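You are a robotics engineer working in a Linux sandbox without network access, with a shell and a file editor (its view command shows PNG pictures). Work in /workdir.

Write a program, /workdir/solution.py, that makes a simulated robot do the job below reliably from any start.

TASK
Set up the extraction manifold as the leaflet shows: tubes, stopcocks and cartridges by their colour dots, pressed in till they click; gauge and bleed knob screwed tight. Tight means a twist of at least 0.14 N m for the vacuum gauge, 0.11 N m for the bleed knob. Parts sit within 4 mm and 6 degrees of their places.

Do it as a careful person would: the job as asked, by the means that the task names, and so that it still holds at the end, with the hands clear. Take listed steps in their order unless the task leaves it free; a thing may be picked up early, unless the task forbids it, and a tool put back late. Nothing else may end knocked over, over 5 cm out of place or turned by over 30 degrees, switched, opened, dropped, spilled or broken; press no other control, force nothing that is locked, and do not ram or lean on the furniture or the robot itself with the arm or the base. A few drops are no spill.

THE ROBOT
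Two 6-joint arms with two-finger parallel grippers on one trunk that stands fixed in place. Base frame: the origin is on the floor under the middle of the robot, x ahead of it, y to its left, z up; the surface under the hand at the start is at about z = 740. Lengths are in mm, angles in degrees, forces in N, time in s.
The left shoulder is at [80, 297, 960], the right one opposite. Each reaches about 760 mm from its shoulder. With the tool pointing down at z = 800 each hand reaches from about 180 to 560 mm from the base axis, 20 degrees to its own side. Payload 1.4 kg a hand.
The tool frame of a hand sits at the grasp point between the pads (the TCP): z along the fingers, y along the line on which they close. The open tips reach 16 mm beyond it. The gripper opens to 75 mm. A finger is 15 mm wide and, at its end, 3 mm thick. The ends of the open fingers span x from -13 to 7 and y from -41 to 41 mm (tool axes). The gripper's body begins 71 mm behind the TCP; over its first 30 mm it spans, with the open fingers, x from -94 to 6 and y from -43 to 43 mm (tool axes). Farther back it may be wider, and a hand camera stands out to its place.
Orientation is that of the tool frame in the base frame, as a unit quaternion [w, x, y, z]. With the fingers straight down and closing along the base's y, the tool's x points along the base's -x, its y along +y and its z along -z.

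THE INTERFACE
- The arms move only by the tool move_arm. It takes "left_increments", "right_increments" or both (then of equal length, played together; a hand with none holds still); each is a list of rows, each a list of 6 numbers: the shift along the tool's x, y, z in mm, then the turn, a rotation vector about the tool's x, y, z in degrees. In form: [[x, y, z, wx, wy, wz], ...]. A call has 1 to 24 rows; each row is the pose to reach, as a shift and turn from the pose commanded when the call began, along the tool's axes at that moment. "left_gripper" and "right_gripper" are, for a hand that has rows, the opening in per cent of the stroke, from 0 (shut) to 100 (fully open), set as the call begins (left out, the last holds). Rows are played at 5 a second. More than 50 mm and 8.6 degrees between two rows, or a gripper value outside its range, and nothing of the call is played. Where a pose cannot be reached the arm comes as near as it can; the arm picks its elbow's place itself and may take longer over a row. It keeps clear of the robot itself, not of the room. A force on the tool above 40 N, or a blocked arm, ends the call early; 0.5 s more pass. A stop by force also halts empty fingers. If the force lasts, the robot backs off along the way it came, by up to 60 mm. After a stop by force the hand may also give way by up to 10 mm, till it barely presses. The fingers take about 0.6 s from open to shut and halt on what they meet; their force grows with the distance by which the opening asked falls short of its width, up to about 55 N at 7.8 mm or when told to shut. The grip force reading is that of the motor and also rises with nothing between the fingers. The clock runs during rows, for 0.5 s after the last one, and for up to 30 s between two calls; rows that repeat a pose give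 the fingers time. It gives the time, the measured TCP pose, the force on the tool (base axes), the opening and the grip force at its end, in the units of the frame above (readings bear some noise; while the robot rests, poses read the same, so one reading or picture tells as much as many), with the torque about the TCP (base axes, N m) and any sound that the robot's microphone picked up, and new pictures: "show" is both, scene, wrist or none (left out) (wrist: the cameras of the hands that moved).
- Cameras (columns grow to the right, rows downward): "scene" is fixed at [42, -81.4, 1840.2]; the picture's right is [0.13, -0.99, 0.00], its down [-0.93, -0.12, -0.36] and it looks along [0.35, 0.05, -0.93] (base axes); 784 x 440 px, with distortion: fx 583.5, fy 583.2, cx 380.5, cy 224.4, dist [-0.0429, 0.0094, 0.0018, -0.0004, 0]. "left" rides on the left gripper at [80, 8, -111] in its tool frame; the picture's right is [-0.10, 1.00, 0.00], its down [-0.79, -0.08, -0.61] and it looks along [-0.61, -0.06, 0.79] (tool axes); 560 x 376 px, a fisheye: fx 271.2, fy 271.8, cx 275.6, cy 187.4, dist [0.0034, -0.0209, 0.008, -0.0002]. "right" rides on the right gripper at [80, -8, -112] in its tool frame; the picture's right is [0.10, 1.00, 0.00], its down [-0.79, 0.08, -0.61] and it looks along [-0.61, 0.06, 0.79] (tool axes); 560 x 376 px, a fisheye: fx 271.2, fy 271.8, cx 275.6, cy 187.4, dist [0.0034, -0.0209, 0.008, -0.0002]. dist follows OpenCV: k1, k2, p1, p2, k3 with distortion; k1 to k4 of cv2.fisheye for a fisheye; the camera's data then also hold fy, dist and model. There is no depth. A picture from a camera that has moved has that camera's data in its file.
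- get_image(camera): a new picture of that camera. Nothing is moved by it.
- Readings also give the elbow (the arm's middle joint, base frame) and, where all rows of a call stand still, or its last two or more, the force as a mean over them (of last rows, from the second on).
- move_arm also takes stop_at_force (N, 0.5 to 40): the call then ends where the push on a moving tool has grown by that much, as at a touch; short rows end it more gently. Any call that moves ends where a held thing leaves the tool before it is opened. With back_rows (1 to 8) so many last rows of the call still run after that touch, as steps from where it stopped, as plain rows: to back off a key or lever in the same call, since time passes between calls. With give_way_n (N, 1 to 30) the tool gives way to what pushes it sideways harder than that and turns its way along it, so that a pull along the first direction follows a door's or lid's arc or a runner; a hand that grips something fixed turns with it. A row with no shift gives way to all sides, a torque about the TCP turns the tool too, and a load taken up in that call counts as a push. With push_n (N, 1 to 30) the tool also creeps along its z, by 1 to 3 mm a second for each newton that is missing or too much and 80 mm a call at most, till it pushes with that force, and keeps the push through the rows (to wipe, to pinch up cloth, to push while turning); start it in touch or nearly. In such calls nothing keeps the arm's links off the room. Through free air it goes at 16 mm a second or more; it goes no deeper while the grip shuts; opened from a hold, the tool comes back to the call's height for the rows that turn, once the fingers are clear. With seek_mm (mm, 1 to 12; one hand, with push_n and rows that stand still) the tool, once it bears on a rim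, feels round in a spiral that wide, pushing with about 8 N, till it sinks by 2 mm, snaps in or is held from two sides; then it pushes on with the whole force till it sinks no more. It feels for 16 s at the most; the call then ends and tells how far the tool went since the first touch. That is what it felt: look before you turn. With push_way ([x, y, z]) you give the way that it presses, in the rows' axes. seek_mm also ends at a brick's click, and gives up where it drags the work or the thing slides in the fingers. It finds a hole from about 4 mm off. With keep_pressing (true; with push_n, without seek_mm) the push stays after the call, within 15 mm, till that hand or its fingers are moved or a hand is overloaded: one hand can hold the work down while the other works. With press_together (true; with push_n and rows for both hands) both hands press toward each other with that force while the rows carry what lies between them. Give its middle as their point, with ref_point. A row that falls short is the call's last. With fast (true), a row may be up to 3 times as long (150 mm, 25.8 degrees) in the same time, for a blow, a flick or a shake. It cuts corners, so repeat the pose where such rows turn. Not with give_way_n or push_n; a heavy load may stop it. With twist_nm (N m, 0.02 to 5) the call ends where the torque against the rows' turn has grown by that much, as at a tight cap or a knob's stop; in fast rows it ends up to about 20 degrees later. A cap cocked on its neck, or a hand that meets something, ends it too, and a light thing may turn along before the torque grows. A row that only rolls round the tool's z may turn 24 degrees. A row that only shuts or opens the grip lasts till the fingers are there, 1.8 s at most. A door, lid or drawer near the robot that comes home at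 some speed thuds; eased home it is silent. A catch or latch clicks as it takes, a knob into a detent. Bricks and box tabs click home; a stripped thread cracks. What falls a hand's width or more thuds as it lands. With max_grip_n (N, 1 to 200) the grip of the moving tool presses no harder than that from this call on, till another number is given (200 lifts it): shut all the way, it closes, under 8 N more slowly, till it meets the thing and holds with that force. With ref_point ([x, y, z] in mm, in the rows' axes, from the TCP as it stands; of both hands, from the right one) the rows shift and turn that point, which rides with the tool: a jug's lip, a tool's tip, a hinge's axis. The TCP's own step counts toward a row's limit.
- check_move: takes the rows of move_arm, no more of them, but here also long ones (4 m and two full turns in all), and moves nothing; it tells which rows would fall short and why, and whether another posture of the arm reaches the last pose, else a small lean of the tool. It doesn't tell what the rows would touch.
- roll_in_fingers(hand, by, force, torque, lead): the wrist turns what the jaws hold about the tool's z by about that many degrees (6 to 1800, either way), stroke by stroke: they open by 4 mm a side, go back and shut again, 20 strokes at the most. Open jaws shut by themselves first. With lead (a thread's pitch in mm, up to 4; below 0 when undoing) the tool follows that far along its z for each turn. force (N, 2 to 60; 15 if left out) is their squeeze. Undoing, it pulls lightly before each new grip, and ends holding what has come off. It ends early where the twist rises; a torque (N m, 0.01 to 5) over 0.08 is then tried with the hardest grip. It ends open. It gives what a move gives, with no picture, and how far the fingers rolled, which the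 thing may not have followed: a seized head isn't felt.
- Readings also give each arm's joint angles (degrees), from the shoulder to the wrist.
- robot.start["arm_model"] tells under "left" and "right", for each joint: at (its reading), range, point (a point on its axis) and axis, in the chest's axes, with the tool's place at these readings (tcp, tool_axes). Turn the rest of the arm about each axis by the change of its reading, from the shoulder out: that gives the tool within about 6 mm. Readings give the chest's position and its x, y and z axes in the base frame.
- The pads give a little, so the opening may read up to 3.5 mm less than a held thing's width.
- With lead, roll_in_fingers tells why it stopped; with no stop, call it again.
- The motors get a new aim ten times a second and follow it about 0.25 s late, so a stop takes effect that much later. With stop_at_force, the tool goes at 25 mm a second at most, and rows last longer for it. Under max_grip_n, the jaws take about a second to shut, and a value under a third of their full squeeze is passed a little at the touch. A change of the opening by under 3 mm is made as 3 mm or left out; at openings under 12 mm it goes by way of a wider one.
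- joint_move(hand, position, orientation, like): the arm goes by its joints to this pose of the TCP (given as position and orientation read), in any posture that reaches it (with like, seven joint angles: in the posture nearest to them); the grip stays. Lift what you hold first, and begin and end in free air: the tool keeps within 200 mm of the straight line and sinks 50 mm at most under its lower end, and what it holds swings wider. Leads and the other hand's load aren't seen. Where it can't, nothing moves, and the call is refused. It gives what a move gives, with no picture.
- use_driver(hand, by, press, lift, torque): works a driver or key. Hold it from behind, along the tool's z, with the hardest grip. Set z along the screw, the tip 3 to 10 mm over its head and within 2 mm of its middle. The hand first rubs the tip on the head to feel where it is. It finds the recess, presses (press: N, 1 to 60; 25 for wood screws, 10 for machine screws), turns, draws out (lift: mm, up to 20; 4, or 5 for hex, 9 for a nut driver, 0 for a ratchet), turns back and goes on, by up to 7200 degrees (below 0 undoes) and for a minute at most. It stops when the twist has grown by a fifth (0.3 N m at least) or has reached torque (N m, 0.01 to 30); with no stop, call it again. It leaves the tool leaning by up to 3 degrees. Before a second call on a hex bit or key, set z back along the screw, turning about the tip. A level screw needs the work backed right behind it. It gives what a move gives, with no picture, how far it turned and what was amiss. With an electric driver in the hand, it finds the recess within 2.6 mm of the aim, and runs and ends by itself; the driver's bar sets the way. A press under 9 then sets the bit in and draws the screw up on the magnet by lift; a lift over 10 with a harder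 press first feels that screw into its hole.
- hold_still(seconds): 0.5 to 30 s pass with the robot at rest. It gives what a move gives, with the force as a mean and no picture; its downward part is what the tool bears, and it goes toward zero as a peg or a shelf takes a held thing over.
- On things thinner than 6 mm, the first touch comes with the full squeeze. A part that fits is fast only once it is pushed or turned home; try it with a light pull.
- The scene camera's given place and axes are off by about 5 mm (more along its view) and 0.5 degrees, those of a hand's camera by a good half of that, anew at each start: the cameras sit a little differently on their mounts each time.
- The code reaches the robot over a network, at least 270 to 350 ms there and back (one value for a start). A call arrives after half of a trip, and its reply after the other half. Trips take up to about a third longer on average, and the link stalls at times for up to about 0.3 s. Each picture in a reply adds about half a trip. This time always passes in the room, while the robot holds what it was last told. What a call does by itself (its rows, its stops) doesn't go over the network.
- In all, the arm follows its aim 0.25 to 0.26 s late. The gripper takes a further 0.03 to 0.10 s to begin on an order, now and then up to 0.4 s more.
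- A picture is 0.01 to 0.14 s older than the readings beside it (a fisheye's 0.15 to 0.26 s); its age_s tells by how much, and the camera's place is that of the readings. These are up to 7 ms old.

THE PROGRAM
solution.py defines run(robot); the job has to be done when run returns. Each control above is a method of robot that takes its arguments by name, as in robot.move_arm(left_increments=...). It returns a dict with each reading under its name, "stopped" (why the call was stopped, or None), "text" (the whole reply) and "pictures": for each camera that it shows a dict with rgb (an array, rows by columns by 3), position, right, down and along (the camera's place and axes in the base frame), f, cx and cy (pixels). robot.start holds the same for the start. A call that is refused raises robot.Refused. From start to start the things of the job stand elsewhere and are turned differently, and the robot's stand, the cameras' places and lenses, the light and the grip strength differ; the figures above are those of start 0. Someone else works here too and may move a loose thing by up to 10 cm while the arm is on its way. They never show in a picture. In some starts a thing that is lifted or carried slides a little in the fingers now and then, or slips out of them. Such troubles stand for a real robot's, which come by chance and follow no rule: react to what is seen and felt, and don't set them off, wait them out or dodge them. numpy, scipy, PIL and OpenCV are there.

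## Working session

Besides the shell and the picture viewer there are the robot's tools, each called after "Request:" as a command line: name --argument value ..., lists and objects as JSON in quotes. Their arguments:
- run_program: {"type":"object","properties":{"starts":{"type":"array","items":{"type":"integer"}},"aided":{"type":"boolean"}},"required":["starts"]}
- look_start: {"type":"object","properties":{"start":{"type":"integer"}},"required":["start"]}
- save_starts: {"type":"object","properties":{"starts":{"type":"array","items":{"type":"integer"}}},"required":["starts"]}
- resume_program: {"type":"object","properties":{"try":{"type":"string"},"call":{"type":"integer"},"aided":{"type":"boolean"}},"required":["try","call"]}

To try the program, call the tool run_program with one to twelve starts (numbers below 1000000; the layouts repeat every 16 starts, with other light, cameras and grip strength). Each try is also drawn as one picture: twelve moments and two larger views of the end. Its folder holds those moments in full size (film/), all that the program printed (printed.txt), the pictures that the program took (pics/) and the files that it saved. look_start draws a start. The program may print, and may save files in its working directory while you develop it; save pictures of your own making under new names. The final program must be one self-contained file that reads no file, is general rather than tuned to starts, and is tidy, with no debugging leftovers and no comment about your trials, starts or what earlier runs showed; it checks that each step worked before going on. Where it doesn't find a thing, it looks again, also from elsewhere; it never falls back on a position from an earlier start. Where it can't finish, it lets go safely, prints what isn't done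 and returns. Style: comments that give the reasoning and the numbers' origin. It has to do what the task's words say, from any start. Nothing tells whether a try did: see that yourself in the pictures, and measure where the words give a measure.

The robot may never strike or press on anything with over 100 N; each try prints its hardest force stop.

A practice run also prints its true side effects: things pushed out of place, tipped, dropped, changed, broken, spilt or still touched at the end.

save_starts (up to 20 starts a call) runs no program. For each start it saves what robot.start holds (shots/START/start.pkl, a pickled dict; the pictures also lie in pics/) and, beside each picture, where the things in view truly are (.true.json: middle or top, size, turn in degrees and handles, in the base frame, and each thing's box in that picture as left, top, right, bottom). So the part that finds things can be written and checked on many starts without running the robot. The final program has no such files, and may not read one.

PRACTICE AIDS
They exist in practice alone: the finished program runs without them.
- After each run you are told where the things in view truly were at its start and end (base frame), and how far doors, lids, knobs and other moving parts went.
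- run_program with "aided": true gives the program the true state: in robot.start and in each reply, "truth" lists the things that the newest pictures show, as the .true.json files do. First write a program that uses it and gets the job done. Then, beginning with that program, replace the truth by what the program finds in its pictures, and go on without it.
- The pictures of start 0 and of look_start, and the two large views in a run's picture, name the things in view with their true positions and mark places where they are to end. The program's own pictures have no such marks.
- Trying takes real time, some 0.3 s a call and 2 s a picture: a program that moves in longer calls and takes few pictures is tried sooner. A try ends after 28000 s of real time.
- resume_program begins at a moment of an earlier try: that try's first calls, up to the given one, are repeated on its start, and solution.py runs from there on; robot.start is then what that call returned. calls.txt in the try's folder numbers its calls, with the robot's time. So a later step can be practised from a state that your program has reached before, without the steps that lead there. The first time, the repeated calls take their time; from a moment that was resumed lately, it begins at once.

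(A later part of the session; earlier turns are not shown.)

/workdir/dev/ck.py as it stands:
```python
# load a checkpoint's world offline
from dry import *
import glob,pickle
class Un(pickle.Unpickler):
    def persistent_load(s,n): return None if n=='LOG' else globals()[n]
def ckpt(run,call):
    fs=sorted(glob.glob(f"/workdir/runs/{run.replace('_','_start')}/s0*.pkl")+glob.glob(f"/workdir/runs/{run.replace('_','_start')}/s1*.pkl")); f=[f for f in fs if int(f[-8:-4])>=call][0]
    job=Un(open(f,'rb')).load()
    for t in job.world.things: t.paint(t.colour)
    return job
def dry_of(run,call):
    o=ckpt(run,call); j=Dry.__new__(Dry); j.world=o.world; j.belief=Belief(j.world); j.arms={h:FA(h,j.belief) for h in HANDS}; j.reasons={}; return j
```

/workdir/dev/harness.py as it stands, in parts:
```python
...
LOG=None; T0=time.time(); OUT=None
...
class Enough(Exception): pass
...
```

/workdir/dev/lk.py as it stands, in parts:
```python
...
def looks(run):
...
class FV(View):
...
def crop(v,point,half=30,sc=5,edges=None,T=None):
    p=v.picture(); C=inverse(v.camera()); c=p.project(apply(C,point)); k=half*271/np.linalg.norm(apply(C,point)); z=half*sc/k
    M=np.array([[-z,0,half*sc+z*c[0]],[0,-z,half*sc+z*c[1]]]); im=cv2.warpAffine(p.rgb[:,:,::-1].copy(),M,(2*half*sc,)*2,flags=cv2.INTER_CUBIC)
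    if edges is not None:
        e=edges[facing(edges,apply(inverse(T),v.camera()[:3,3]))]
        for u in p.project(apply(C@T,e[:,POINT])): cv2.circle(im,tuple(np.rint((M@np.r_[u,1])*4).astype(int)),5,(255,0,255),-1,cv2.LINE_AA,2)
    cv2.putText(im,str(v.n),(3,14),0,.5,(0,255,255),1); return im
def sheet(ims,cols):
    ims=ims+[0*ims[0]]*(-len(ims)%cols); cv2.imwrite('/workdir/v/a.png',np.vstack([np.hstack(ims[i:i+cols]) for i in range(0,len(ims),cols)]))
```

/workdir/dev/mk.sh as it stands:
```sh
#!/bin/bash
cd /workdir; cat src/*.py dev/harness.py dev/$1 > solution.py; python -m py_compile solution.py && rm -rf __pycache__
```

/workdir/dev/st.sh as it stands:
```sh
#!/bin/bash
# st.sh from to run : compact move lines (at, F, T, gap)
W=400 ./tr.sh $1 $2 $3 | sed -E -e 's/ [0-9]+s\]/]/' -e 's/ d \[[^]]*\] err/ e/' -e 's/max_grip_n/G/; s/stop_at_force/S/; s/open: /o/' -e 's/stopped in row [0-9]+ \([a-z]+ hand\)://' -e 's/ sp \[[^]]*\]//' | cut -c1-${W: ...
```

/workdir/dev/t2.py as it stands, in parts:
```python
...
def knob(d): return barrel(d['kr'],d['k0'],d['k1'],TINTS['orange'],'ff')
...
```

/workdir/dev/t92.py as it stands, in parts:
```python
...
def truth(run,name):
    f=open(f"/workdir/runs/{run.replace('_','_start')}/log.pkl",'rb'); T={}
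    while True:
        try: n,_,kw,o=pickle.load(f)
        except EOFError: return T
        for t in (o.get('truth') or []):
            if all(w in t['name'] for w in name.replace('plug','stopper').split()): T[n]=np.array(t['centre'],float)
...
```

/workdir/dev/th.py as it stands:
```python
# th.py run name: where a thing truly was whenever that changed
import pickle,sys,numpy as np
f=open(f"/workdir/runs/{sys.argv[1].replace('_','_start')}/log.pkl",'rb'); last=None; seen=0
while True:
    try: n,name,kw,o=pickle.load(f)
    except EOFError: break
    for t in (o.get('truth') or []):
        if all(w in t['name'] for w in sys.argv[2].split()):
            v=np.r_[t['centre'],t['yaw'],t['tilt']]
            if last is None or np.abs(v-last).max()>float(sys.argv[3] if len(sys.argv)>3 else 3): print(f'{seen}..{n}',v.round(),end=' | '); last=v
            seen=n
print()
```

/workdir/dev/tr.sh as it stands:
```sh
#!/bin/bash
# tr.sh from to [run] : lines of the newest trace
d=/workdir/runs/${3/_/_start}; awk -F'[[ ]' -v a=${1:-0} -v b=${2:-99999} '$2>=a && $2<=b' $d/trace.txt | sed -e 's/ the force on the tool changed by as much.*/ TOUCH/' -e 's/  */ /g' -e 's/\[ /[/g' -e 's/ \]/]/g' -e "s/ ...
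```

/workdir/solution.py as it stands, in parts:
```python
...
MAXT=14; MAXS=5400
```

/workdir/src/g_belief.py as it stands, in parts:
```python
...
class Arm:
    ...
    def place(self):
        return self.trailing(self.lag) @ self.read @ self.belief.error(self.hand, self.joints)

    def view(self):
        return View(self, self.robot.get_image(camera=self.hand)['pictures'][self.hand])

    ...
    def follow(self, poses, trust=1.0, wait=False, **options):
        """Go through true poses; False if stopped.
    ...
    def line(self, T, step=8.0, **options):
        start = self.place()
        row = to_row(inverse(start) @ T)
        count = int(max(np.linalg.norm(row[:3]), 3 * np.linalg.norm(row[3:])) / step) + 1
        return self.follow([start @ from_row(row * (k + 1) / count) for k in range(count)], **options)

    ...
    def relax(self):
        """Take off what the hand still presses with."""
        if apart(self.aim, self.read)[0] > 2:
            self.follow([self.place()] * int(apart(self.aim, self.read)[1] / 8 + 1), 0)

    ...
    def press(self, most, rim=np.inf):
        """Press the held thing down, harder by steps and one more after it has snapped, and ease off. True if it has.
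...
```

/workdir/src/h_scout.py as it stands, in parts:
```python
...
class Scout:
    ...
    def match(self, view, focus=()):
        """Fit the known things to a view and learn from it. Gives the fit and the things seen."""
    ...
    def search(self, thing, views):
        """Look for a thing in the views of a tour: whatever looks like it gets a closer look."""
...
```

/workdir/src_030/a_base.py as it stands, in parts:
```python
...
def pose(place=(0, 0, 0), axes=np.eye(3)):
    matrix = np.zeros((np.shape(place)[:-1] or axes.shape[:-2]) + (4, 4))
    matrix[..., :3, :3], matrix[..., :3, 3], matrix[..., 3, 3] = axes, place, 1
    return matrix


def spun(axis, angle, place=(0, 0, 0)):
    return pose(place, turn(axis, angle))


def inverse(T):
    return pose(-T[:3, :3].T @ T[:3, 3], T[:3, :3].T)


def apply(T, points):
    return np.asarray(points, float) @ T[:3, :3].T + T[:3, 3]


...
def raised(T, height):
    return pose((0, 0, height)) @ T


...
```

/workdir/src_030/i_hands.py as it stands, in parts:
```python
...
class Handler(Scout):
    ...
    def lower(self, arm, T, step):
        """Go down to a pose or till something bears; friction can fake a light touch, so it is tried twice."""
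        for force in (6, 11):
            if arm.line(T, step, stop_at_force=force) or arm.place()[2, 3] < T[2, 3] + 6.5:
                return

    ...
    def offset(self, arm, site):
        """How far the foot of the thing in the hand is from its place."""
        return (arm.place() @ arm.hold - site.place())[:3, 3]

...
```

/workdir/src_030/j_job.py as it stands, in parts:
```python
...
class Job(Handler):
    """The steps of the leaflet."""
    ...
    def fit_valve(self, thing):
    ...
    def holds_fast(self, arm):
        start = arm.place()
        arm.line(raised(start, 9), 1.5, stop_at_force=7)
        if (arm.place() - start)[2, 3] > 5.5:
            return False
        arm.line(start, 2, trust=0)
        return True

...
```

```bash
cd /workdir/dev; W=200 ./st.sh 136 170 030_89; ls ../runs/030_start89/f01[4-6]*
```

```text
[136] r 1 e [0.9 0.1 0.4] 0.3 at [458.7 -280.2 768.5] F [0.4 0.6 -0.4] T [0 -1 -5] gap 24.4 {G: 200, o0.0}
[137] r 4 e [-0.6 0.2 -1.5] 0.2 at [458.1 -279.8 797.] F [0.8 -0.6 -1.9] T [0 1 -3] gap 24.4 
[137] >> put knob@tank[32. -93.3 32.]
[138] r 4 e [-0. -0.1 -0.8] 0.5 at [412.8 -289.6 811.2] F [1.7 0. -1.] T [-3 -4 -1] gap 24.4 
[139] r 8 e [-0.5 -0.3 1.4] 0.5 at [417.9 -156.4 832.6] F [-0.7 -1.1 0.5] T [3 -2 -2] gap 24.4 
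[140] look r d [-0.4 0.3 0.7 -0.1 0. 0.] tank:40/87 tray:285/65 leaflet:36/80 HELD [0.1 0.1 0.4 0.1 0.5 0.] 25 0.71
[141] r 6 e [0.4 -0.6 -1.2] 0.4 at [418.3 -155.5 811.6] F [-0.6 -0.1 0.6] T [-6 -3 0] gap 24.4 
[142] look r d [-0.1 0.1 -0.3 -0.1 0. 0.] tank:42/89 tray:224/61 leaflet:31/70 HELD [0.1 0.1 0.3 0.3 0.2 0.] 27 0.77
[143] r 3 e [0.6 0.1 -0.7] 0.4 at [418.8 -155.4 805.7] F [-0.1 0.2 -0.2] T [-1 2 -1] gap 24.4 {S: 8}
[144] r 1 e [0.3 0.3 0.4] 0.1 at [418.8 -155.8 804.3] F [0.2 0. 0.2] T [1 1 0] gap 24.4 {S: 8}
[144] offset [0.2 0.2 3.4]
[145] r 4 e [1.7 1.3 5.6] 0.9 at [420.3 -154.9 802.3] F [-0.2 0.1 0.1] T [-1 -1 0] gap 24.8 {S: 6}  TOUCH
[145] offset [2.3 1. 1.5]
[146] r 2 e [14.4 5.6 9.5] 4.3 at [418.4 -155.3 801.4] F [0.5 -0.9 4.1] T [4 -5 -1] gap 24.4 
[147] r 2 e [3.6 1.3 1.9] 1.0 at [419.5 -156.2 802.2] F [-1.2 0.2 0.8] T [2 -3 1] gap 24.4 
[147] offset [1.2 -0.4 1.3]
[147] >> release off [1.2 -0.4 1.3] tilt 0.6
[148] r 1 e [1. 0.1 0.4] 0.5 at [420.5 -156.1 802.5] F [-1. -0.9 3.8] T [-3 6 -3] gap 24.4 
[149] r 1 e [0.7 0.8 0.4] 0.6 at [420.6 -156.3 802.5] F [-0.6 0.5 0.] T [0 -4 -2] gap 42.2 {o42.0}
[150] r 4 e [-1.3 -0.3 -1.2] 0.2 at [419.4 -156.7 831.3] F [0.1 -0.1 -1.2] T [1 0 -1] gap 42.2 
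[150] CHECKPOINT screw knob
[150] >> screw knob
[151] r 4 e [-0.5 -0.5 -0.7] 0.3 at [419.1 -157.7 865.6] F [0.7 0.1 -0.7] T [3 -3 1] gap 42.2 
[152] r 20 e [-0.1 0.8 -0.7] 0.3 at [419. -148.9 833.9] F [-2.3 -1.2 0.7] T [3 1 1] gap 32.3 {o32.0}
[153] look r d [-0.6 -0.4 0. 0.1 0.1 -0.1] tank:26/87 stand:78/100 leaflet:42/98
[154] r 4 e [0.7 0.1 -1.5] 0.3 at [419.8 -148.8 868.] F [-0.7 0.2 -0.4] T [5 -1 -1] gap 32.3 
[155] r 23 e [-0.1 -0.7 1.3] 0.5 at [393.4 -169.2 857.1] F [-0.6 -0.3 -0.6] T [0 -1 -3] gap 32.3 
[156] r 12 e [-0. -1.2 0.9] 0.5 at [422.1 -161.2 870.4] F [-0.9 -0.2 0.7] T [-3 2 -1] gap 32.3 
[157] r 4 e [-0. 0.3 1.6] 0.3 at [422.1 -159.8 836.1] F [1.1 -0.2 1.1] T [2 2 5] gap 32.3 {o32.0}
[158] look r d [0.2 -0.6 -0.1 -0.1 0. 0.1] tank:40/80 tray:163/58 leaflet:42/98
[159] r 3 e [-0.2 -0.7 0.6] 0.1 at [421.8 -160.5 823.1] F [-0.1 0.2 1.3] T [0 2 1] gap 32.3 
[160] r 5 e [-0.7 -0. -0.] 0.2 at [421.4 -160. 804.5] F [-0.4 -1.1 1.2] T [-1 1 1] gap 32.3 {S: 6}
[161] r 20 e [0.5 -0.2 -1.4] 0.1 at [419.6 -149.7 801.7] F [-0.6 -2. -0.4] T [-2 0 -2] gap 0.0 {G: 26, o0.0}
[162] r 1 e [0.8 -0.3 -0.9] 0.2 at [419.9 -149.7 802.2] F [-1. -0.5 0.7] T [-1 1 2] gap 32.0 {o32.0}
[162] TROUBLE the fingers slipped off the knob
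[162] CHECKPOINT fit_valve knob
[163] r 5 e [-0.2 0.7 -0.4] 0.2 at [419.9 -149.4 835.7] F [-0.1 0.7 -0.2] T [1 -1 2] gap 32.0 
[163] >> relocate knob
[164] r 4 e [0.3 1.4 -0.5] 0.1 at [400.9 -156.2 870.2] F [0.1 1.3 -0.1] T [0 0 -1] gap 32.0 
[165] r 19 e [-0.9 0.7 -0.9] 0.5 at [390. -166.3 893.8] F [0.6 -0.4 0.5] T [-1 -2 5] gap 74.6 {o75.0}
[166] look r d [-0.2 0.1 0.2 0.1 -0. 0.1] lid:185/98 tray:458/79 tank:87/91 leaflet:33/92
[166] >> inspect knob [422.6 -154.2] missed 0
[167] r 4 e [0.3 0. 1.3] 0.2 at [391.2 -167. 855.3] F [-0.5 0. 0.5] T [3 3 0] gap 74.6 {o75.0}
[168] look r d [-0.1 0.3 -0. 0. -0. -0.1] lid:151/88 tray:440/77 tank:58/88 leaflet:30/100
[168] scan knob 168 53/84@438,-120^0.0 23/87@448,-115^-0.0 14/52@434,-123^1.0
[168] found knob in 168 54 0.84 [424. -124.6 782.] [0.9 0.4 0.] 6.0
[168] look r d [-0. 0.2 0.1 0. -0. -0.] lid:152/88 tray:443/77 tank:58/94 leaflet:30/100 knob:55/86
[168] TROUBLE no hand gets at the knob
[168] CHECKPOINT fit_valve knob
[168] TROUBLE no hand gets at the knob
[168] CHECKPOINT fit_into_tank rack
[168] >> seize rack@bench[394.3 -545. 740.3] right lean25 tilt0 h97
[169] r 22 e [0.7 0.5 0.2] 0.1 at [377.5 -530.5 912.1] F [0. 0.9 -0.1] T [-2 -4 -2] gap 74.6 
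[170] r 4 e [-0.4 -0.4 -0.1] 0.2 at [393.3 -543.8 876.7] F [-2.3 1.8 -0.8] T [2 4 -4] gap 50.5 {o30.0}
../runs/030_start89/f0140.jpg
../runs/030_start89/f0142.jpg
../runs/030_start89/f0153.jpg
../runs/030_start89/f0158.jpg
../runs/030_start89/f0166.jpg
../runs/030_start89/f0168.jpg
```

```bash
cd /workdir/dev; export OMP_NUM_THREADS=1; cat > t104.py <<'E'
from lk import *
run=sys.argv[1]; L=looks(run); j=ckpt(run,150); ims=[]
for n in map(int,sys.argv[2:]):
    r=L[n]; v=FV(j,r); T=r['things']['tank'][0]; ims.append(crop(v,apply(T,(32,-88,42)),45,4,j.world.tank.edges,T))
sheet(ims,3)
E
python t104.py 030_89 140 142 153 158 166 168
```

```text
(no output)
```

View /workdir/v/a.png

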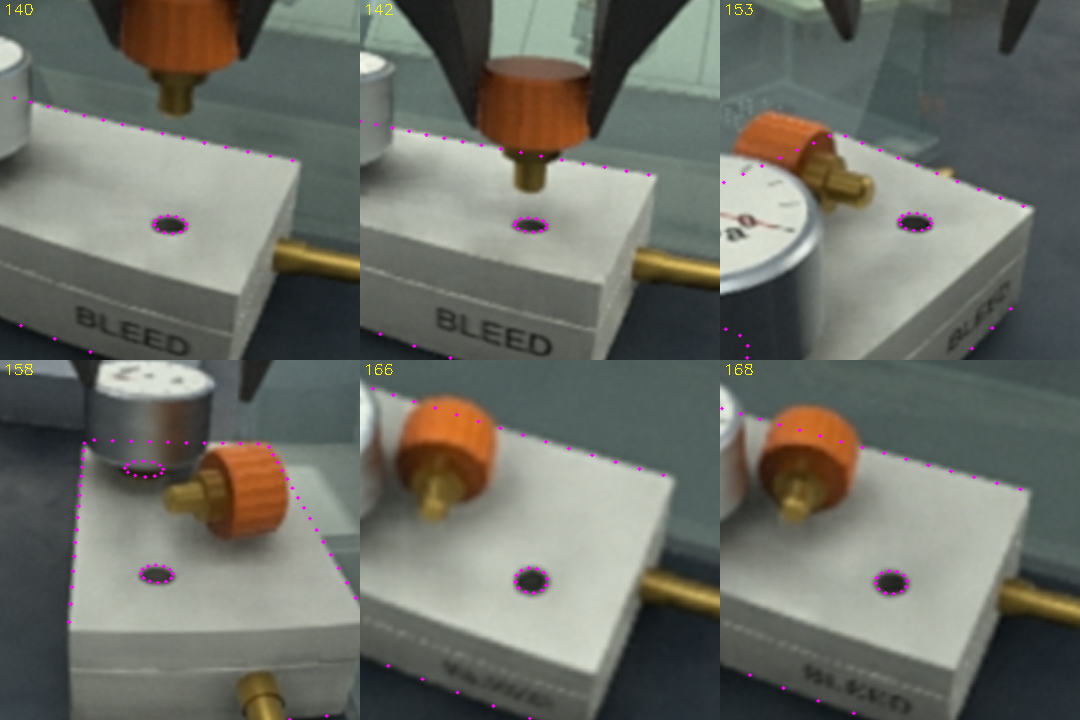

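```bash
cd /workdir/dev; cat > t105.py <<'E'
import glob,re,numpy as np
for f in sorted(glob.glob('/workdir/runs/02[67]_*/trace.txt')+glob.glob('/workdir/runs/030_*/trace.txt')):
    L=open(f).read().split('\n')
    for i,l in enumerate(L):
        if 'put knob@tank' in l:
            k=next((k for k in range(i,len(L)) if 'release' in L[k]),None)
            if not k: continue
            seg=L[i:k]; out=[]
            for s in seg[-9:]:
                if 'offset' in s: out.append(re.sub(r'\s+',' ',s.split('offset')[1]))
                elif ' F ' in s: z=re.search(r' at \[(.*?)\]',s)[1].split()[2]; F=re.search(r' F \[(.*?)\]',s)[1].split()[2]; out.append(f'z{z}F{F}'+('T' if 'touch' in s.lower() else '')+('H' if 'heard' in s else ''))
            print(f.split('/')[-2][1:].replace('start',''),re.search(r'(left|right) lean\S+',[x for x in L[:i] if 'seize knob' in x][-1])[0][-6:],' '.join(out[-6:]),L[k].split('tilt')[1])
E
python t105.py | cut -c1-170
```

```text
26_48 lean25  [ 0.2 -0.5 2. ] z802.4F-1.6  [0.4 0.4 0.5] z801.2F11.7 z802.5F1.3  [0.2 1.1 0.7]  0.6
26_49 lean30 z803.9F-0.3  [-0.1 -0.1 3. ] z802.F5.3  [-0.6 -0.2 1.1] z801.9F2.3  [-1. -1.3 0.9]  0.1
26_50 ean-20  [-0.6 0.4 1.4] z802.4F0.2  [-1.8 -0.1 0.8] z801.2F5.1 z802.5F1.1  [-5.4 -3.2 1. ]  1.0
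26_51 lean25  [ 0.3 -0.4 2.3] z801.5F1.9  [1.1 0.1 0.3] z800.4F4.4 z801.3F2.7  [ 0.4 -0.1 0.1]  0.2
26_52 lean35 z800.2F2.4  [-0.2 -0.1 0.1] z799.5F5.2 z800.3F3.1 z800.7F0.3  [-0.2 0.1 0.6]  0.2
26_53 lean35 z804.F-0.2  [ 0.4 -0.2 2.8] z802.7F0.7  [1.8 0.6 1.5] z801.5F-0.2  [-1.7 -0.8 0.2]  0.5
26_54 lean35  [0.1 0.1 4.3] z801.6F-1.1  [ 0.4 -0.5 0.8] z799.5F4.2 z801.1F-1.1  [0.6 0.1 0.2]  0.1
26_56 lean55  [-0.4 0.1 2.6] z798.4F0.9  [ 0.4 0.5 -0.2] z796.7F9.8 z798.6F1.7  [ 0.2 1.2 -0. ]  0.8
26_58 lean30  [ 0.9 -0.9 2.3] z801.F0.1  [ 0.4 -0.4 0.3] z800.1F7.7 z801.4F0.7  [ 1.3 -0.6 0.7]  0.1
26_60 lean50  [-0.6 -0.3 1.7] z800.8F2.9  [-0.5 -0.4 0.3] z799.2F5.5 z800.8F1.  [-1.5 -1.5 0.3]  0.4
26_61 lean25  [ 0.1 -0.1 2.3] z802.1F1.9  [0.1 0.1 1. ] z801.4F5.6 z802.7F1.7  [-0.3 0.4 1.5]  0.3
26_62 lean50  [-0.1 -0.1 3.1] z801.9F2.7  [ 0.5 -0.9 0.4] z800.7F5. z802.2F-1.3  [ 0.6 -0.5 0.7]  0.3
27_64 lean25 z802.4F-0.1  [0.3 0.1 1.8] z800.9F-0.1  [0.3 0.2 0.3] z800.5F-0.5  [-0.3 -0. -0.2]  0.2
27_65 lean30  [ 0.4 -0.3 2.1] z802.4F3.8  [-0. -0.5 0.6] z801.9F4.5 z802.9F-1.5  [ 0.3 -0.5 1.2]  0.4
27_66 ean-20  [ 0.5 -0.2 2.7] z806.1F2.  [ 0.8 -0.7 0.2] z804.9F3.4 z805.9F-0.2  [ 1.4 0.9 -0. ]  0.4
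27_67 lean25  [0.2 0. 2.1] z800.6F2.7  [-0.3 -0.1 -0.2] z799.6F5.9 z800.5F1.6  [-0.5 -0.1 -0.3]  0.3
27_68 lean35  [ 0.1 -0.2 3.9] z802.5F0.3  [-0.3 0.9 0.6] z801.1F6.9 z802.2F0.2  [-0.8 0.6 0.3]  0.4
27_70 lean35  [-0.5 0.1 3.4] z801.7F2.7  [ 1.9 -1.6 1. ] z800.4F8. z802.9F-0.2  [ 2.2 -2. 2.2]  0.9
27_71 lean-5  [-0.2 0.3 2.3] z802.8F0.6  [ 0.1 -0.5 -0.3] z802.3F3.9 z802.8F0.5  [ 0.3 -0. -0.3]  0.2
27_72 lean50  [ 0.3 -0.3 2.3] z803.8F-0.4  [-0. 0.1 0.8] z801.3F9.4 z804.8F-1.7  [-0.4 -0.5 2. ]  0.6
27_73 lean40 z802.3F-0.1  [-1.1 0.6 1.3] z802.2F2.6  [-1. 0.2 1.3] z801.4F2.2  [-2.2 0.6 0.5]  0.5
27_75 lean25  [ 0.5 -0.3 1.1] z801.6F1.9  [ 1. -0.4 0.1] z800.8F4.8 z801.7F-1.7  [ 0.6 -0.4 0.2]  0.3
27_77 lean25  [ 0.4 -0.2 0.8] z802.2F3.6  [0.7 0.1 0.4] z801.9F3.4 z802.6F-0.1  [ 0. -0.1 0.8]  0.2
30_80 lean25  [0.5 0.1 2.7] z801.8F1.  [ 0.7 -0. 1.2] z801.4F4. z802.1F0.4  [ 1. -0.5 1.5]  0.2
30_83 lean25  [0.1 0.1 4.3] z801.5F-1.  [0.3 0.2 0.4] z800.3F8.5 z801.6F-0.9  [0.3 1.2 0.5]  0.3
30_85 lean35 z805.2F-0.1  [-0.1 0.3 2.5] z803.4F-1.3  [1.3 1.4 0.7] z803.F0.6  [0.2 1.1 0.2]  0.2
30_88 lean50  [-0.5 0.2 1.4] z803.3F2.6  [-0.5 -0.2 0.4] z801.5F9.1 z805.3F0.6  [-0.5 -0.3 2.3]  0.2
30_89 lean40  [0.2 0.2 3.4] z802.3F0.1  [2.3 1. 1.5] z801.4F4.1 z802.2F0.8  [ 1.2 -0.4 1.3]  0.6
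30_92 lean50  [-0. 0.4 1.7] z800.5F1.1  [-1.3 0.2 0.8] z799.1F3.8 z800.2F1.7  [0.4 2.1 0.5]  0.3
30_95 lean20  [ 0.2 -0.4 2.4] z806.9F0.1  [ 0.4 -0.2 0.9] z806.7F4.8 z806.8F0.1  [ 0. -0.5 0.8]  0.2
```

```bash
cd /workdir/dev; ls ../runs/030_start89/s0*.pkl | head -5; W=220 ./st.sh 164 176 030_80 | head -30; grep -h -B1 -A2 "'stop_at_force': 7" ../runs/030_start8[08]/trace.txt | cut -c1-210
```

```text
../runs/030_start89/s0059.pkl
../runs/030_start89/s0091.pkl
../runs/030_start89/s0128.pkl
../runs/030_start89/s0150.pkl
../runs/030_start89/s0162.pkl
[164] r 20 e [-0.5 0.2 1.3] 0.6 at [383.2 -136.1 803.9] F [-1.7 0.2 0.9] T [-2 0 1] gap 32.0 {o32.0}
[165] r 20 e [0. -0.1 0.8] 1.2 at [381.4 -126.6 803.] F [1.1 0.4 0.7] T [-9 31 0] gap 24.9 {G: 26, o0.0}
[166] r 20 e [0.2 -0.2 0.8] 0.4 at [383.9 -136.5 803.] F [-2. -0.1 0.7] T [0 1 2] gap 31.9 {o32.0}
[167] r 20 e [-0.7 0.6 0.3] 1.4 at [380.7 -125.9 802.1] F [0.8 0.1 0.3] T [-22 41 1] gap 24.6 {G: 26, o0.0}
[168] r 20 e [-0.7 0.1 0.4] 0.3 at [383. -136.1 802.2] F [-2.5 -0.5 0.9] T [3 -1 -4] gap 31.6 {o32.0}
[169] r 20 e [-0.5 0.1 0.2] 1.0 at [380.9 -126.3 801.6] F [0.1 0.5 0.9] T [-11 28 2] gap 24.8 {G: 26, o0.0}
[170] r 20 e [0.1 0. -0.6] 0.3 at [383.8 -136.3 800.7] F [-1.8 0.3 0.3] T [-1 -3 -2] gap 31.7 {o32.0}
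[171] r 20 e [-0.6 0.5 -0.4] 1.3 at [380.8 -126. 800.6] F [1.8 -0.4 -1.3] T [-19 35 2] gap 24.9 {G: 26, o0.0}
[172] r 20 e [0.2 -0.6 0.7] 0.2 at [383.9 -136.8 801.5] F [-1.6 -0.2 0.1] T [-2 -3 0] gap 31.9 {o32.0}
[173] r 20 e [-0.1 0.2 -0.] 1.0 at [381.3 -126.2 800.5] F [-1.2 -0.3 0.] T [-3 16 6] gap 25.0 {G: 26, o0.0}
[174] r 20 e [-0.5 0.4 0.1] 0.1 at [383.2 -135.8 800.6] F [-1. 0.5 -0.1] T [-3 2 -3] gap 32.0 {o32.0}
[175] r 20 e [-0.1 0.2 -0.3] 0.8 at [381.3 -126.2 799.8] F [0.6 -1.1 -0.1] T [1 24 7] gap 25.0 {G: 26, o0.0}
[176] r 20 e [0.3 -0.2 -1.] 0.1 at [384. -136.5 799.] F [-1.7 0.5 -0.3] T [-4 -1 -2] gap 32.0 {o32.0}
[100 1973s] r 15 d [ 2.2  7.6 -2. ] err [-0.2 -0.3  0.1] 0.8 at [376.  -62.5 802.7] F [1.3 0.  0.3] T [-16  25  -1] gap 41.0 {'max_grip_n': 24, 'open': 0.0}
[101 1977s] r 7 d [0.2 0.  0.3] err [ 0.1  0.1 -8.7] 0.1 at [376.  -62.1 803. ] F [ 0.3 -0.3  0.3] T [ 4  4 -5] gap 41.0 {'stop_at_force': 7} stopped in row 6 (right hand): the force on the tool changed by as m
[102 1980s] r 1 d [ 0.  -0.2 -0.1] err [-0.1  0.2  0.2] 0.2 at [375.8 -62.1 802.9] F [-0.6 -1.9 -0.2] T [ 0  1 -1] gap 41.0 
[103 1986s] r 15 d [-3.2 -6.4  2.7] err [0.  1.  1.4] 0.6 at [376.8 -70.  805. ] F [-0.9 -0.4  0.2] T [ 0 -3 -1] gap 48.0 {'open': 48.0}
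--
[159 2238s] r 20 d [ 3.4 10.  -2.1] err [ 0.2 -0.2  1.2] 0.9 at [ 381.6 -126.7  803.3] F [-0.9  0.5  1.4] T [-7 19  3] gap 25.0 {'max_grip_n': 26, 'open': 0.0}
[160 2244s] r 7 d [-0.1  1.   0.7] err [-0.2  1.1 -8.3] 0.4 at [ 381.4 -125.5  804. ] F [0.5 0.6 0.1] T [-3  0  0] gap 25.0 {'stop_at_force': 7} stopped in row 7 (right hand): the force on the tool changed by a
[161 2247s] r 1 d [ 0.2 -0.4  0. ] err [-0.   0.8  0.7] 0.4 at [ 381.3 -125.4  804. ] F [1.8 2.3 0. ] T [-20  23   1] gap 25.0 
[162 2255s] r 20 d [ -3.3 -10.2   1.7] err [0.1 0.3 0.8] 0.8 at [ 383.8 -136.   803.9] F [-0.5  0.1  0.1] T [ 0  2 -2] gap 32.0 {'open': 32.0}
--
[143 2201s] r 15 d [-3.6 11.  -1.8] err [-0.3 -0.2  0.7] 0.9 at [ 436.3 -125.   803.3] F [-3.  -0.6  4.8] T [15  5  4] gap 41.0 {'max_grip_n': 24, 'open': 0.0}
[144 2205s] r 7 d [0.2 0.9 1. ] err [ 0.1  1.1 -8. ] 0.5 at [ 436.3 -123.7  804.3] F [ 1.2 -1.1 -0.6] T [-5 -1 -3] gap 41.0 {'stop_at_force': 7} stopped in row 7 (right hand): the force on the tool changed by a
[145 2208s] r 1 d [ 0.2 -1.3 -0.6] err [ 0.2 -0.   0.4] 0.5 at [ 436.  -123.9  803.7] F [-1.8 -1.3  0.1] T [-12   7   4] gap 41.0 
[146 2215s] r 15 d [ 3.3 -8.9  1.4] err [-0.1  1.2  1.4] 1.1 at [ 436.  -132.4  805. ] F [-1.8  0.   0.7] T [ 1  1 -3] gap 48.2 {'open': 48.0}
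--
[227 2626s] r 20 d [-5.4 11.6  0.4] err [-0.2 -0.2  0.8] 0.7 at [ 433.4 -188.3  803. ] F [-2.7 -1.   2.6] T [6 2 3] gap 24.8 {'max_grip_n': 26, 'open': 0.0}
[228 2631s] r 6 d [ 0.3 -0.2  0.9] err [ 0.2 -0.  -8.1] 0.6 at [ 433.5 -187.6  804. ] F [ 0.6  0.3 -1.4] T [-4  1 -5] gap 24.8 {'stop_at_force': 7} stopped in row 6 (right hand): the force on the tool changed b
[229 2634s] r 1 d [ 0.  -0.1 -0.1] err [0.  0.6 0.8] 0.3 at [ 433.4 -187.5  803.9] F [1.4 2.1 2.2] T [-2 16  1] gap 24.8 
[230 2639s] r 20 d [  4.9 -11.3  -1.2] err [0.5 0.2 1.2] 0.7 at [ 435.4 -198.7  804.5] F [-1.   0.3  0.9] T [ 0 -2  3] gap 31.7 {'open': 32.0}
```

```bash
cd /workdir/dev; cat > x13.py <<'E'
# when does the knob's thread hold?
RESUME=('030_start89',128); MAXT=5
def release(self,arm,site,spin):
    def at(h,a=0,d=(0,0)): return pose((*d,0))@raised(site.place()@spun(2,-a)@spin@inverse(arm.hold),h)
    def tr():
        self.match(arm.view()); t=LOG.truth.get('bleed knob',{}); return t.get('centre'),t.get('tilt'),t.get('yaw')
    def free(a):
        for b in (0,-15,-35):
            arm.line(at(1,b),15,trust=0)
            if not self.holds_fast(arm): return b
        raise Enough()
    h=self.holds_fast(arm); print('first',h,tr(),free(0) if h else '')
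    for d,pr,a in (((0,0),0,0),((0,0),1,0),((0,0),0,15),((0,0),0,40),((2,0),0,40),((0,2),0,40),((0,-3.5),0,40),((-2,0),0,40)):
        arm.line(at(10,0,d),4,trust=0); self.match(arm.view())
        for z in (5,3,2): arm.line(at(z,0,d),2)
        arm.line(at(-1.5,0,d),1); o=self.offset(arm,site); F=arm.force
        if pr: arm.press(8)
        if a: arm.line(at(-1.5,a,d),15,trust=.5)
        t=tr(); h=self.holds_fast(arm); print(d,pr,a,o,F,t,h,free(a) if h else '')
    raise Enough()
Job.release=release
def body(job): job.fit_valve(job.world.knob)
E
./mk.sh x13.py
```

```text
(no output)
```

Request:
resume_program --try "030_start89" --call 128 --aided true

```text
start 89: the program ran to its end; ended at 598 s after 123 calls; force stops 0; side effects: spe bleed is still touched; picture: runs/031_start89/film.png
truly, at the start (base frame, mm): manifold rack middle [408.0, -457.0, 794.0], turned -163.0 degrees; manifold lid middle [651.0, -383.0, 761.0], turned -93.0 degrees; red collection tube middle [428.0, 171.0, 794.0], turned -94.0 degrees; yellow collection tube middle [422.0, 87.0, 794.0], turned -94.0 degrees; green collection tube middle [435.0, 255.0, 794.0], turned -94.0 degrees; blue collection tube middle [425.0, 129.0, 794.0], turned -94.0 degrees; purple collection tube middle [432.0, 213.0, 794.0], turned -94.0 degrees; red stopcock middle [326.0, 137.0, 779.0], turned -94.0 degrees; red extraction cartridge middle [384.0, 217.0, 781.0], turned -94.0 degrees; yellow stopcock middle [336.0, 262.0, 779.0], turned -94.0 degrees; yellow extraction cartridge middle [377.0, 133.0, 781.0], turned -94.0 degrees; green stopcock middle [323.0, 95.0, 779.0], turned -94.0 degrees; green extraction cartridge middle [381.0, 175.0, 781.0], turned -94.0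 degrees; blue stopcock middle [333.0, 220.0, 779.0], turned -94.0 degrees; blue extraction cartridge middle [374.0, 91.0, 781.0], turned -94.0 degrees; purple stopcock middle [329.0, 178.0, 779.0], turned -94.0 degrees
truly, at the end (base frame, mm): manifold rack middle [403.0, -539.0, 794.0], turned -163.0 degrees; manifold lid middle [651.0, -383.0, 761.0], turned -93.0 degrees; red collection tube middle [428.0, 171.0, 794.0], turned -94.0 degrees; yellow collection tube middle [422.0, 87.0, 794.0], turned -94.0 degrees; green collection tube middle [435.0, 255.0, 794.0], turned -94.0 degrees; blue collection tube middle [425.0, 129.0, 794.0], turned -94.0 degrees; purple collection tube middle [432.0, 213.0, 794.0], turned -94.0 degrees; red stopcock middle [326.0, 137.0, 779.0], turned -94.0 degrees; red extraction cartridge middle [384.0, 217.0, 781.0], turned -94.0 degrees; yellow stopcock middle [336.0, 262.0, 779.0], turned -94.0 degrees; yellow extraction cartridge middle [377.0, 133.0, 781.0], turned -94.0 degrees; green stopcock middle [323.0, 95.0, 779.0], turned -94.0 degrees; green extraction cartridge middle [381.0, 175.0, 781.0], turned -94.0 degrees; blue stopcock middle [333.0, 220.0, 779.0], turned -94.0 degrees; blue extraction cartridge middle [374.0, 91.0, 781.0], turned -94.0 degrees; purple stopcock middle [329.0, 178.0, 779.0], turned -94.0 degrees
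first True (None, None, None) -35
(0, 0) 0 0 [-0.3  0.7  0.1] [-5.5 -4.8  9.6] (None, None, None) True 0
(0, 0) 1 0 [ 0.4 -0.1 -0.4] [-4.4 -3.1  9.9] (None, None, None) True 0
(0, 0) 0 15 [ 0.   0.5 -0.2] [-3.9 -4.   6.8] (None, None, None) True 0
(0, 0) 0 40 [-0.2  0.4 -0.3] [-4.  -3.1 10. ] (None, None, None) True 0
(2, 0) 0 40 [ 0.8 -0.1 -0.4] [-6.8 -4.6  8.9] (None, None, None) True 0
(0, 2) 0 40 [0.1 0.8 0.1] [-4.1 -1.   7.2] (None, None, None) True 0
cut off by the harness
calls 252 real 836s cpu 7s troubles 0
```

```bash
cd /workdir/dev; W=170 ./st.sh 143 172 031_89 | grep -v offset; W=170 ./st.sh 226 252 031_89 | grep -v offset; grep -i "heard" ../runs/031_start89/trace.txt | cut -c1-60,150-300 | head -5; python th.py 031_89 knob 0.5 | cut -c1-1500
```

```text
[143] r 3 e [0.3 0.1 0.7] 0.1 at [418.4 -156.2 807.4] F [-0.4 0.8 1.1] T [1 3 -3] gap 24.4 {S: 8}
[144] r 2 e [1.7 1.3 -0.3] 0.8 at [419.8 -155.1 803.9] F [-0.6 -0.3 -0.2] T [2 -1 -1] gap 24.4 {S: 8}
[145] r 2 e [0.4 0.4 0.1] 0.2 at [418.5 -156.1 803.8] F [0. -0.7 0.2] T [1 0 3] gap 24.4 {S: 8}
[146] r 4 e [-0.1 1.7 4.8] 0.1 at [418.3 -155.4 802.] F [-1. -0.2 0.1] T [-2 -3 -2] gap 24.4 {S: 6}  TOUCH
[147] r 2 e [15. 6.5 10.9] 3.9 at [417. -155.8 801.4] F [2.6 1.3 -0.7] T [6 -9 0] gap 24.4 
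[148] r 6 e [0.9 0.9 -5.1] 0.2 at [418.2 -155.5 805.2] F [-0.6 0.4 1.] T [-1 -6 4] gap 24.8 {S: 7}  TOUCH
[149] r 3 e [0.7 0.1 1.1] 0.3 at [417.6 -155.4 802.5] F [-2.7 -1.6 7.9] T [-7 10 2] gap 24.8 
[150] look r d [-1. -0.9 -0.4 -0. -0. -0.] lid:44/72 tray:210/59 tank:32/89 leaflet:31/74 HELD [0.5 0.1 0.3 0.1 -5.1 -0.] 30 0.65
[151] r 1 e [2.1 0.7 1.6] 0.5 at [420.3 -155.6 804.3] F [-0.7 0.8 1.2] T [1 -5 -2] gap 24.8 
[152] r 6 e [-3.6 -2. -4.3] 1.1 at [416.7 -157.6 809.2] F [-0.7 0.1 -0.9] T [2 -1 1] gap 24.8 {S: 7}
[153] r 4 e [-3.7 -0.7 -1.6] 1.4 at [416.8 -157. 802.8] F [-4.7 -2. 9.1] T [-2 9 3] gap 24.8 
[154] r 4 e [-0.5 0. -0.1] 3.2 at [418.3 -157.4 802.7] F [-0.9 0.6 3.9] T [-14 3 -58] gap 24.8 
[155] r 6 e [0.6 0.2 -8.3] 0.4 at [419. -157.5 803.5] F [-0.3 -0.3 -0.3] T [3 -1 -2] gap 24.8 {S: 7}  TOUCH
[156] r 1 e [0.7 -0. 0.6] 0.5 at [419. -157.4 803.3] F [-1.1 0.2 0.1] T [5 -5 1] gap 24.4 
[157] r 5 e [-0.3 -0.3 -0.2] 0.8 at [419.8 -159. 802.6] F [-0.2 -1. 1.5] T [6 2 -2] gap 24.4 
[158] r 6 e [0.2 0.1 -0.2] 0.1 at [420.1 -158.9 811.4] F [-0.2 0. -0.9] T [4 0 -2] gap 24.8 {S: 7}
[159] r 23 e [-0.3 -0.1 -0.] 0.4 at [418.2 -156.8 811.7] F [1. 0.1 0.5] T [-1 0 2] gap 24.4 
[160] r 4 e [0.3 0.3 -0.] 0.4 at [418.5 -156. 811.8] F [-1.1 -0.3 0.7] T [0 2 5] gap 24.8 
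[161] look r d [-0.4 0.3 0.9 0.1 0. -0.1] tray:255/62 tank:35/92 leaflet:29/83 HELD [0.2 -0. 0.3 0.4 -3. 0.] 34 0.76
[162] r 4 e [-0.2 -0.8 -0.2] 0.4 at [417.9 -156.9 806.4] F [-0.6 0.2 0.4] T [3 1 1] gap 24.4 
[163] r 2 e [0.5 0.4 0.1] 0.1 at [418.7 -155.8 804.7] F [0.2 -0.4 0.1] T [-2 -3 -1] gap 24.4 
[164] r 1 e [-0.5 0.1 0.7] 0.3 at [418. -156.7 804.3] F [2. -0.8 -1.] T [19 4 2] gap 24.8 
[165] r 5 e [-0.3 0.7 1.6] 0.4 at [417.8 -155.5 801.6] F [-5.5 -4.8 9.6] T [43 10 7] gap 24.8 
[166] look r d [-0.4 -1.1 -0.4 -0. 0. 0.2] lid:53/75 tray:209/59 tank:31/89 leaflet:30/79 HELD [0.1 0. 0.6 0.2 -1.5 0.] 37 0.86
[167] r 6 e [0.6 -0.2 -7.8] 0.1 at [418.5 -156.6 803.2] F [-1.1 -0.3 0.] T [0 0 2] gap 24.4 {S: 7}  TOUCH
[168] r 1 e [0.9 -1.4 0.4] 0.1 at [418.3 -156.8 802.3] F [-3.1 -1.6 5.3] T [2 9 7] gap 24.8 
[169] r 1 e [0.9 -1.7 0.2] 0.5 at [418.1 -157.1 802.4] F [-3.8 -1.1 7.4] T [-9 14 2] gap 24.8 
[170] r 6 e [0.5 0.6 -0.4] 0.4 at [418.8 -157. 810.9] F [1.5 0.7 -1.3] T [3 -3 -2] gap 24.8 {S: 7}
[171] r 1 e [-0.3 -0.2 -1.4] 0.2 at [417.4 -156.8 809.8] F [0.7 -0.3 -2.1] T [0 0 3] gap 24.4 
[172] look r d [0.8 0.5 0.4 -0. 0. -0.1] tray:233/61 tank:35/85 leaflet:33/82 HELD [0.1 0.1 0.5 0.1 -1.2 0.] 35 0.85
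[226] r 4 e [0.3 -1.5 1.6] 0.3 at [416.1 -157.7 801.4] F [-4.1 -1. 7.2] T [-1 5 0] gap 24.8 
[227] r 8 e [-1.5 -1.5 1.3] 0.7 at [414.3 -154.7 801.1] F [-3.6 -2.8 6.4] T [33 9 1] gap 24.8 
[228] look r d [-1.4 -1.2 0.5 0.1 0.1 0.1] lid:21/100 tank:31/76 stand:62/91 leaflet:40/66 HELD [-0. 0.1 0.1 0.3 0.2 -0.] 31 0.86
[229] r 6 e [0.1 -0.2 -8.2] 0.4 at [415.2 -155.1 802.6] F [1.2 -0.6 -1.4] T [-4 -6 0] gap 24.8 {S: 7}  TOUCH
[230] r 1 e [0.2 -0.4 0.7] 0.4 at [415.5 -156. 802.4] F [-0.3 0. -0.9] T [14 -9 -2] gap 24.4 
[231] r 9 e [-0.6 -0.1 -0.4] 0.6 at [415.1 -159.1 802.] F [0.8 1.3 0.2] T [-5 1 0] gap 24.4 
[232] r 6 e [0.3 0.2 -0.1] 0.2 at [415.7 -159.6 810.9] F [-0.5 -1. -1.3] T [0 -2 -1] gap 24.4 {S: 7}
[233] r 1 e [0. -0.3 0.1] 0.3 at [415.8 -162.8 811.5] F [-0.8 -0.2 -1.4] T [5 -3 1] gap 24.4 
[234] look r d [-0.3 -1.2 0.7 -0.1 0.1 -0.] lid:51/61 tank:44/90 tray:219/60 leaflet:33/77 HELD [-0.1 0. 0.1 0.3 0.2 -0.] 29 0.81
[235] r 3 e [0.5 -0.4 0.8] 0.2 at [416. -163.3 807.2] F [-1.2 0.1 0.7] T [0 3 1] gap 24.4 
[236] r 2 e [0.5 0.6 0.9] 0.2 at [416.1 -162.2 805.2] F [0. 0.1 -0.2] T [1 1 1] gap 24.4 
[237] r 2 e [-0.3 0.3 0.1] 0.2 at [415.2 -162.6 803.4] F [-0.6 -0.4 -0.5] T [1 1 0] gap 24.4 
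[238] r 4 e [4.4 1.5 2.6] 1.4 at [420. -161.4 802.4] F [-1.5 -0.5 6.8] T [-1 8 1] gap 24.4 
[239] r 9 e [5.2 0.3 2.8] 1.6 at [420.8 -159.2 802.6] F [-0.6 -1.2 3.1] T [1 -2 2] gap 24.4 
[240] look r d [-1.7 -0.5 1. 0.1 0. 0.] lid:22/100 tank:39/78 stand:51/89 leaflet:36/67 HELD [-0. 0.1 0.1 0.2 0.7 -0.] 28 0.78
[241] r 7 e [-6.2 -2.3 -5.3] 1.8 at [415.7 -161.4 806.9] F [0.3 -0.3 -2.2] T [3 -2 -3] gap 24.4 {S: 7}
[242] r 4 e [-2.7 -2.6 -0.5] 1.4 at [419.3 -161.7 802.6] F [-4.5 -0.4 9.8] T [-2 12 1] gap 24.4 
[243] r 9 e [1.1 -1.1 0.4] 0.5 at [416.4 -160.8 802.7] F [-0.6 -0.7 5.4] T [-6 3 -1] gap 24.4 
[244] r 6 e [-7.6 -1.1 -6.7] 2.2 at [408.9 -162. 805.2] F [0.9 0.1 -0.1] T [-2 -2 -1] gap 24.4 {S: 7}
[245] r 5 e [-3.3 2.1 -0.9] 1.5 at [413.1 -158.7 801.9] F [-1.5 0. 8.1] T [-13 17 0] gap 24.8 
[246] r 3 e [-0.9 0.1 -0.9] 2.7 at [415. -160.7 801.4] F [0.3 2.7 2.8] T [-35 9 -64] gap 24.8 
[247] r 7 e [0.3 -0. -8.2] 0.1 at [415.4 -160.9 802.2] F [0.6 0.6 -0.9] T [-17 -2 -6] gap 24.8 {S: 7}  TOUCH
[248] r 1 e [0.1 0.1 0.6] 0.1 at [415.1 -160.7 802.] F [-1.8 -1. 4.] T [-15 2 3] gap 24.8 
[249] r 5 e [-0.5 -1.9 -0.3] 4.1 at [416.6 -163.9 802.] F [-5.3 3.4 1.1] T [-59 -51 -104] gap 24.8 
[250] r 7 e [-0.4 -0.7 -8.7] 0.4 at [416.3 -164.7 802.3] F [0.2 0.4 -0.2] T [-2 1 -3] gap 24.8 {S: 7}  TOUCH
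[251] r 1 e [-0.4 -0.4 0.3] 0.4 at [416.1 -164.3 802.3] F [-0.1 -0.5 1.] T [2 2 1] gap 24.8 
```

```bash
cd /workdir/dev; cat > x13.py <<'E'
# when does the knob's thread hold?
RESUME=('030_start89',128); MAXT=5
def release(self,arm,site,spin):
    def at(h,a=0,d=(0,0)): return pose((*d,0))@raised(site.place()@spun(2,-a)@spin@inverse(arm.hold),h)
    def pull():
        arm.follow([arm.place()],0); s=arm.place(); ok=arm.line(raised(s,9),1.5,stop_at_force=7); r=(arm.place()-s)[2,3]
        if not ok: arm.line(s,2,trust=0)
        return ('free' if ok else 'held')+f'{r:.1f}'
    def test(a):
        out=[]
        for b in (a,a,a,0,0,0):
            if b!=a: arm.line(at(1.5,b),15,trust=0)
            out.append(f'{b}:'+pull())
            if 'free' in out[-1]: return ' '.join(out)
        print(out); raise Enough()
    arm.relax(); arm.line(at(-1,20),15,trust=0); print('first',test(20))
    for d,a in (((0,0),5),((0,0),10),((0,0),20),((0,0),35),((-2.5,0),20),((2.5,1),20)):
        arm.line(at(10,0,d),4,trust=0); self.match(arm.view())
        for z in (5,3,2): arm.line(at(z,0,d),2)
        self.lower(arm,at(-4,0,d),2); o=self.offset(arm,site)
        arm.line(at(-1,a,d),15,trust=0); print(d,a,o,arm.force,round(arm.torque[2],2),test(a))
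    raise Enough()
Job.release=release
def body(job): job.fit_valve(job.world.knob)
E
./mk.sh x13.py; for f in ../runs/02[2-7]_*/trace.txt ../runs/030_*/trace.txt; do for k in gauge knob; do n=$(grep -c ">> screw $k" $f); [ $n -gt 1 ] && echo $f $k $n; done; done
```

```text
../runs/024_start34/trace.txt knob 3
../runs/024_start42/trace.txt knob 3
../runs/026_start50/trace.txt gauge 3
../runs/026_start50/trace.txt knob 3
```

Request:
resume_program --try "030_start89" --call 128 --aided true

```text
start 89: the program ran to its end; ended at 530 s after 89 calls; force stops 0; side effects: spe bleed is still touched; picture: runs/032_start89/film.png
truly, at the start (base frame, mm): manifold rack middle [408.0, -457.0, 794.0], turned -163.0 degrees; manifold lid middle [651.0, -383.0, 761.0], turned -93.0 degrees; red collection tube middle [428.0, 171.0, 794.0], turned -94.0 degrees; yellow collection tube middle [422.0, 87.0, 794.0], turned -94.0 degrees; green collection tube middle [435.0, 255.0, 794.0], turned -94.0 degrees; blue collection tube middle [425.0, 129.0, 794.0], turned -94.0 degrees; purple collection tube middle [432.0, 213.0, 794.0], turned -94.0 degrees; red stopcock middle [326.0, 137.0, 779.0], turned -94.0 degrees; red extraction cartridge middle [384.0, 217.0, 781.0], turned -94.0 degrees; yellow stopcock middle [336.0, 262.0, 779.0], turned -94.0 degrees; yellow extraction cartridge middle [377.0, 133.0, 781.0], turned -94.0 degrees; green stopcock middle [323.0, 95.0, 779.0], turned -94.0 degrees; green extraction cartridge middle [381.0, 175.0, 781.0], turned -94.0 degrees; blue stopcock middle [333.0, 220.0, 779.0], turned -94.0 degrees; blue extraction cartridge middle [374.0, 91.0, 781.0], turned -94.0 degrees; purple stopcock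 middle [329.0, 178.0, 779.0], turned -94.0 degrees
truly, at the end (base frame, mm): manifold rack middle [403.0, -539.0, 794.0], turned -163.0 degrees; manifold lid middle [651.0, -383.0, 761.0], turned -93.0 degrees; red collection tube middle [428.0, 171.0, 794.0], turned -94.0 degrees; yellow collection tube middle [422.0, 87.0, 794.0], turned -94.0 degrees; green collection tube middle [435.0, 255.0, 794.0], turned -94.0 degrees; blue collection tube middle [425.0, 129.0, 794.0], turned -94.0 degrees; purple collection tube middle [432.0, 213.0, 794.0], turned -94.0 degrees; red stopcock middle [326.0, 137.0, 779.0], turned -94.0 degrees; red extraction cartridge middle [384.0, 217.0, 781.0], turned -94.0 degrees; yellow stopcock middle [336.0, 262.0, 779.0], turned -94.0 degrees; yellow extraction cartridge middle [377.0, 133.0, 781.0], turned -94.0 degrees; green stopcock middle [323.0, 95.0, 779.0], turned -94.0 degrees; green extraction cartridge middle [381.0, 175.0, 781.0], turned -94.0 degrees; blue stopcock middle [333.0, 220.0, 779.0], turned -94.0 degrees; blue extraction cartridge middle [374.0, 91.0, 781.0], turned -94.0 degrees; purple stopcock middle [329.0, 178.0, 779.0], turned -94.0 degrees
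first 20:held0.3 20:held0.0 20:held0.1 0:free9.5
(0, 0) 5 [0.3 1.1 0. ] [-0.3 -3.2 -0.4] 0.02 5:held0.1 5:held0.4 5:held0.1 0:free9.9
(0, 0) 10 [-0.3  0.2  0.3] [-4.3 -1.9 10.2] 0.06 10:free8.1
['20:held1.0', '20:held0.2', '20:held-0.1', '0:held0.2', '0:held-0.1', '0:held0.0']
cut off by the harness
calls 218 real 263s cpu 4s troubles 0
```

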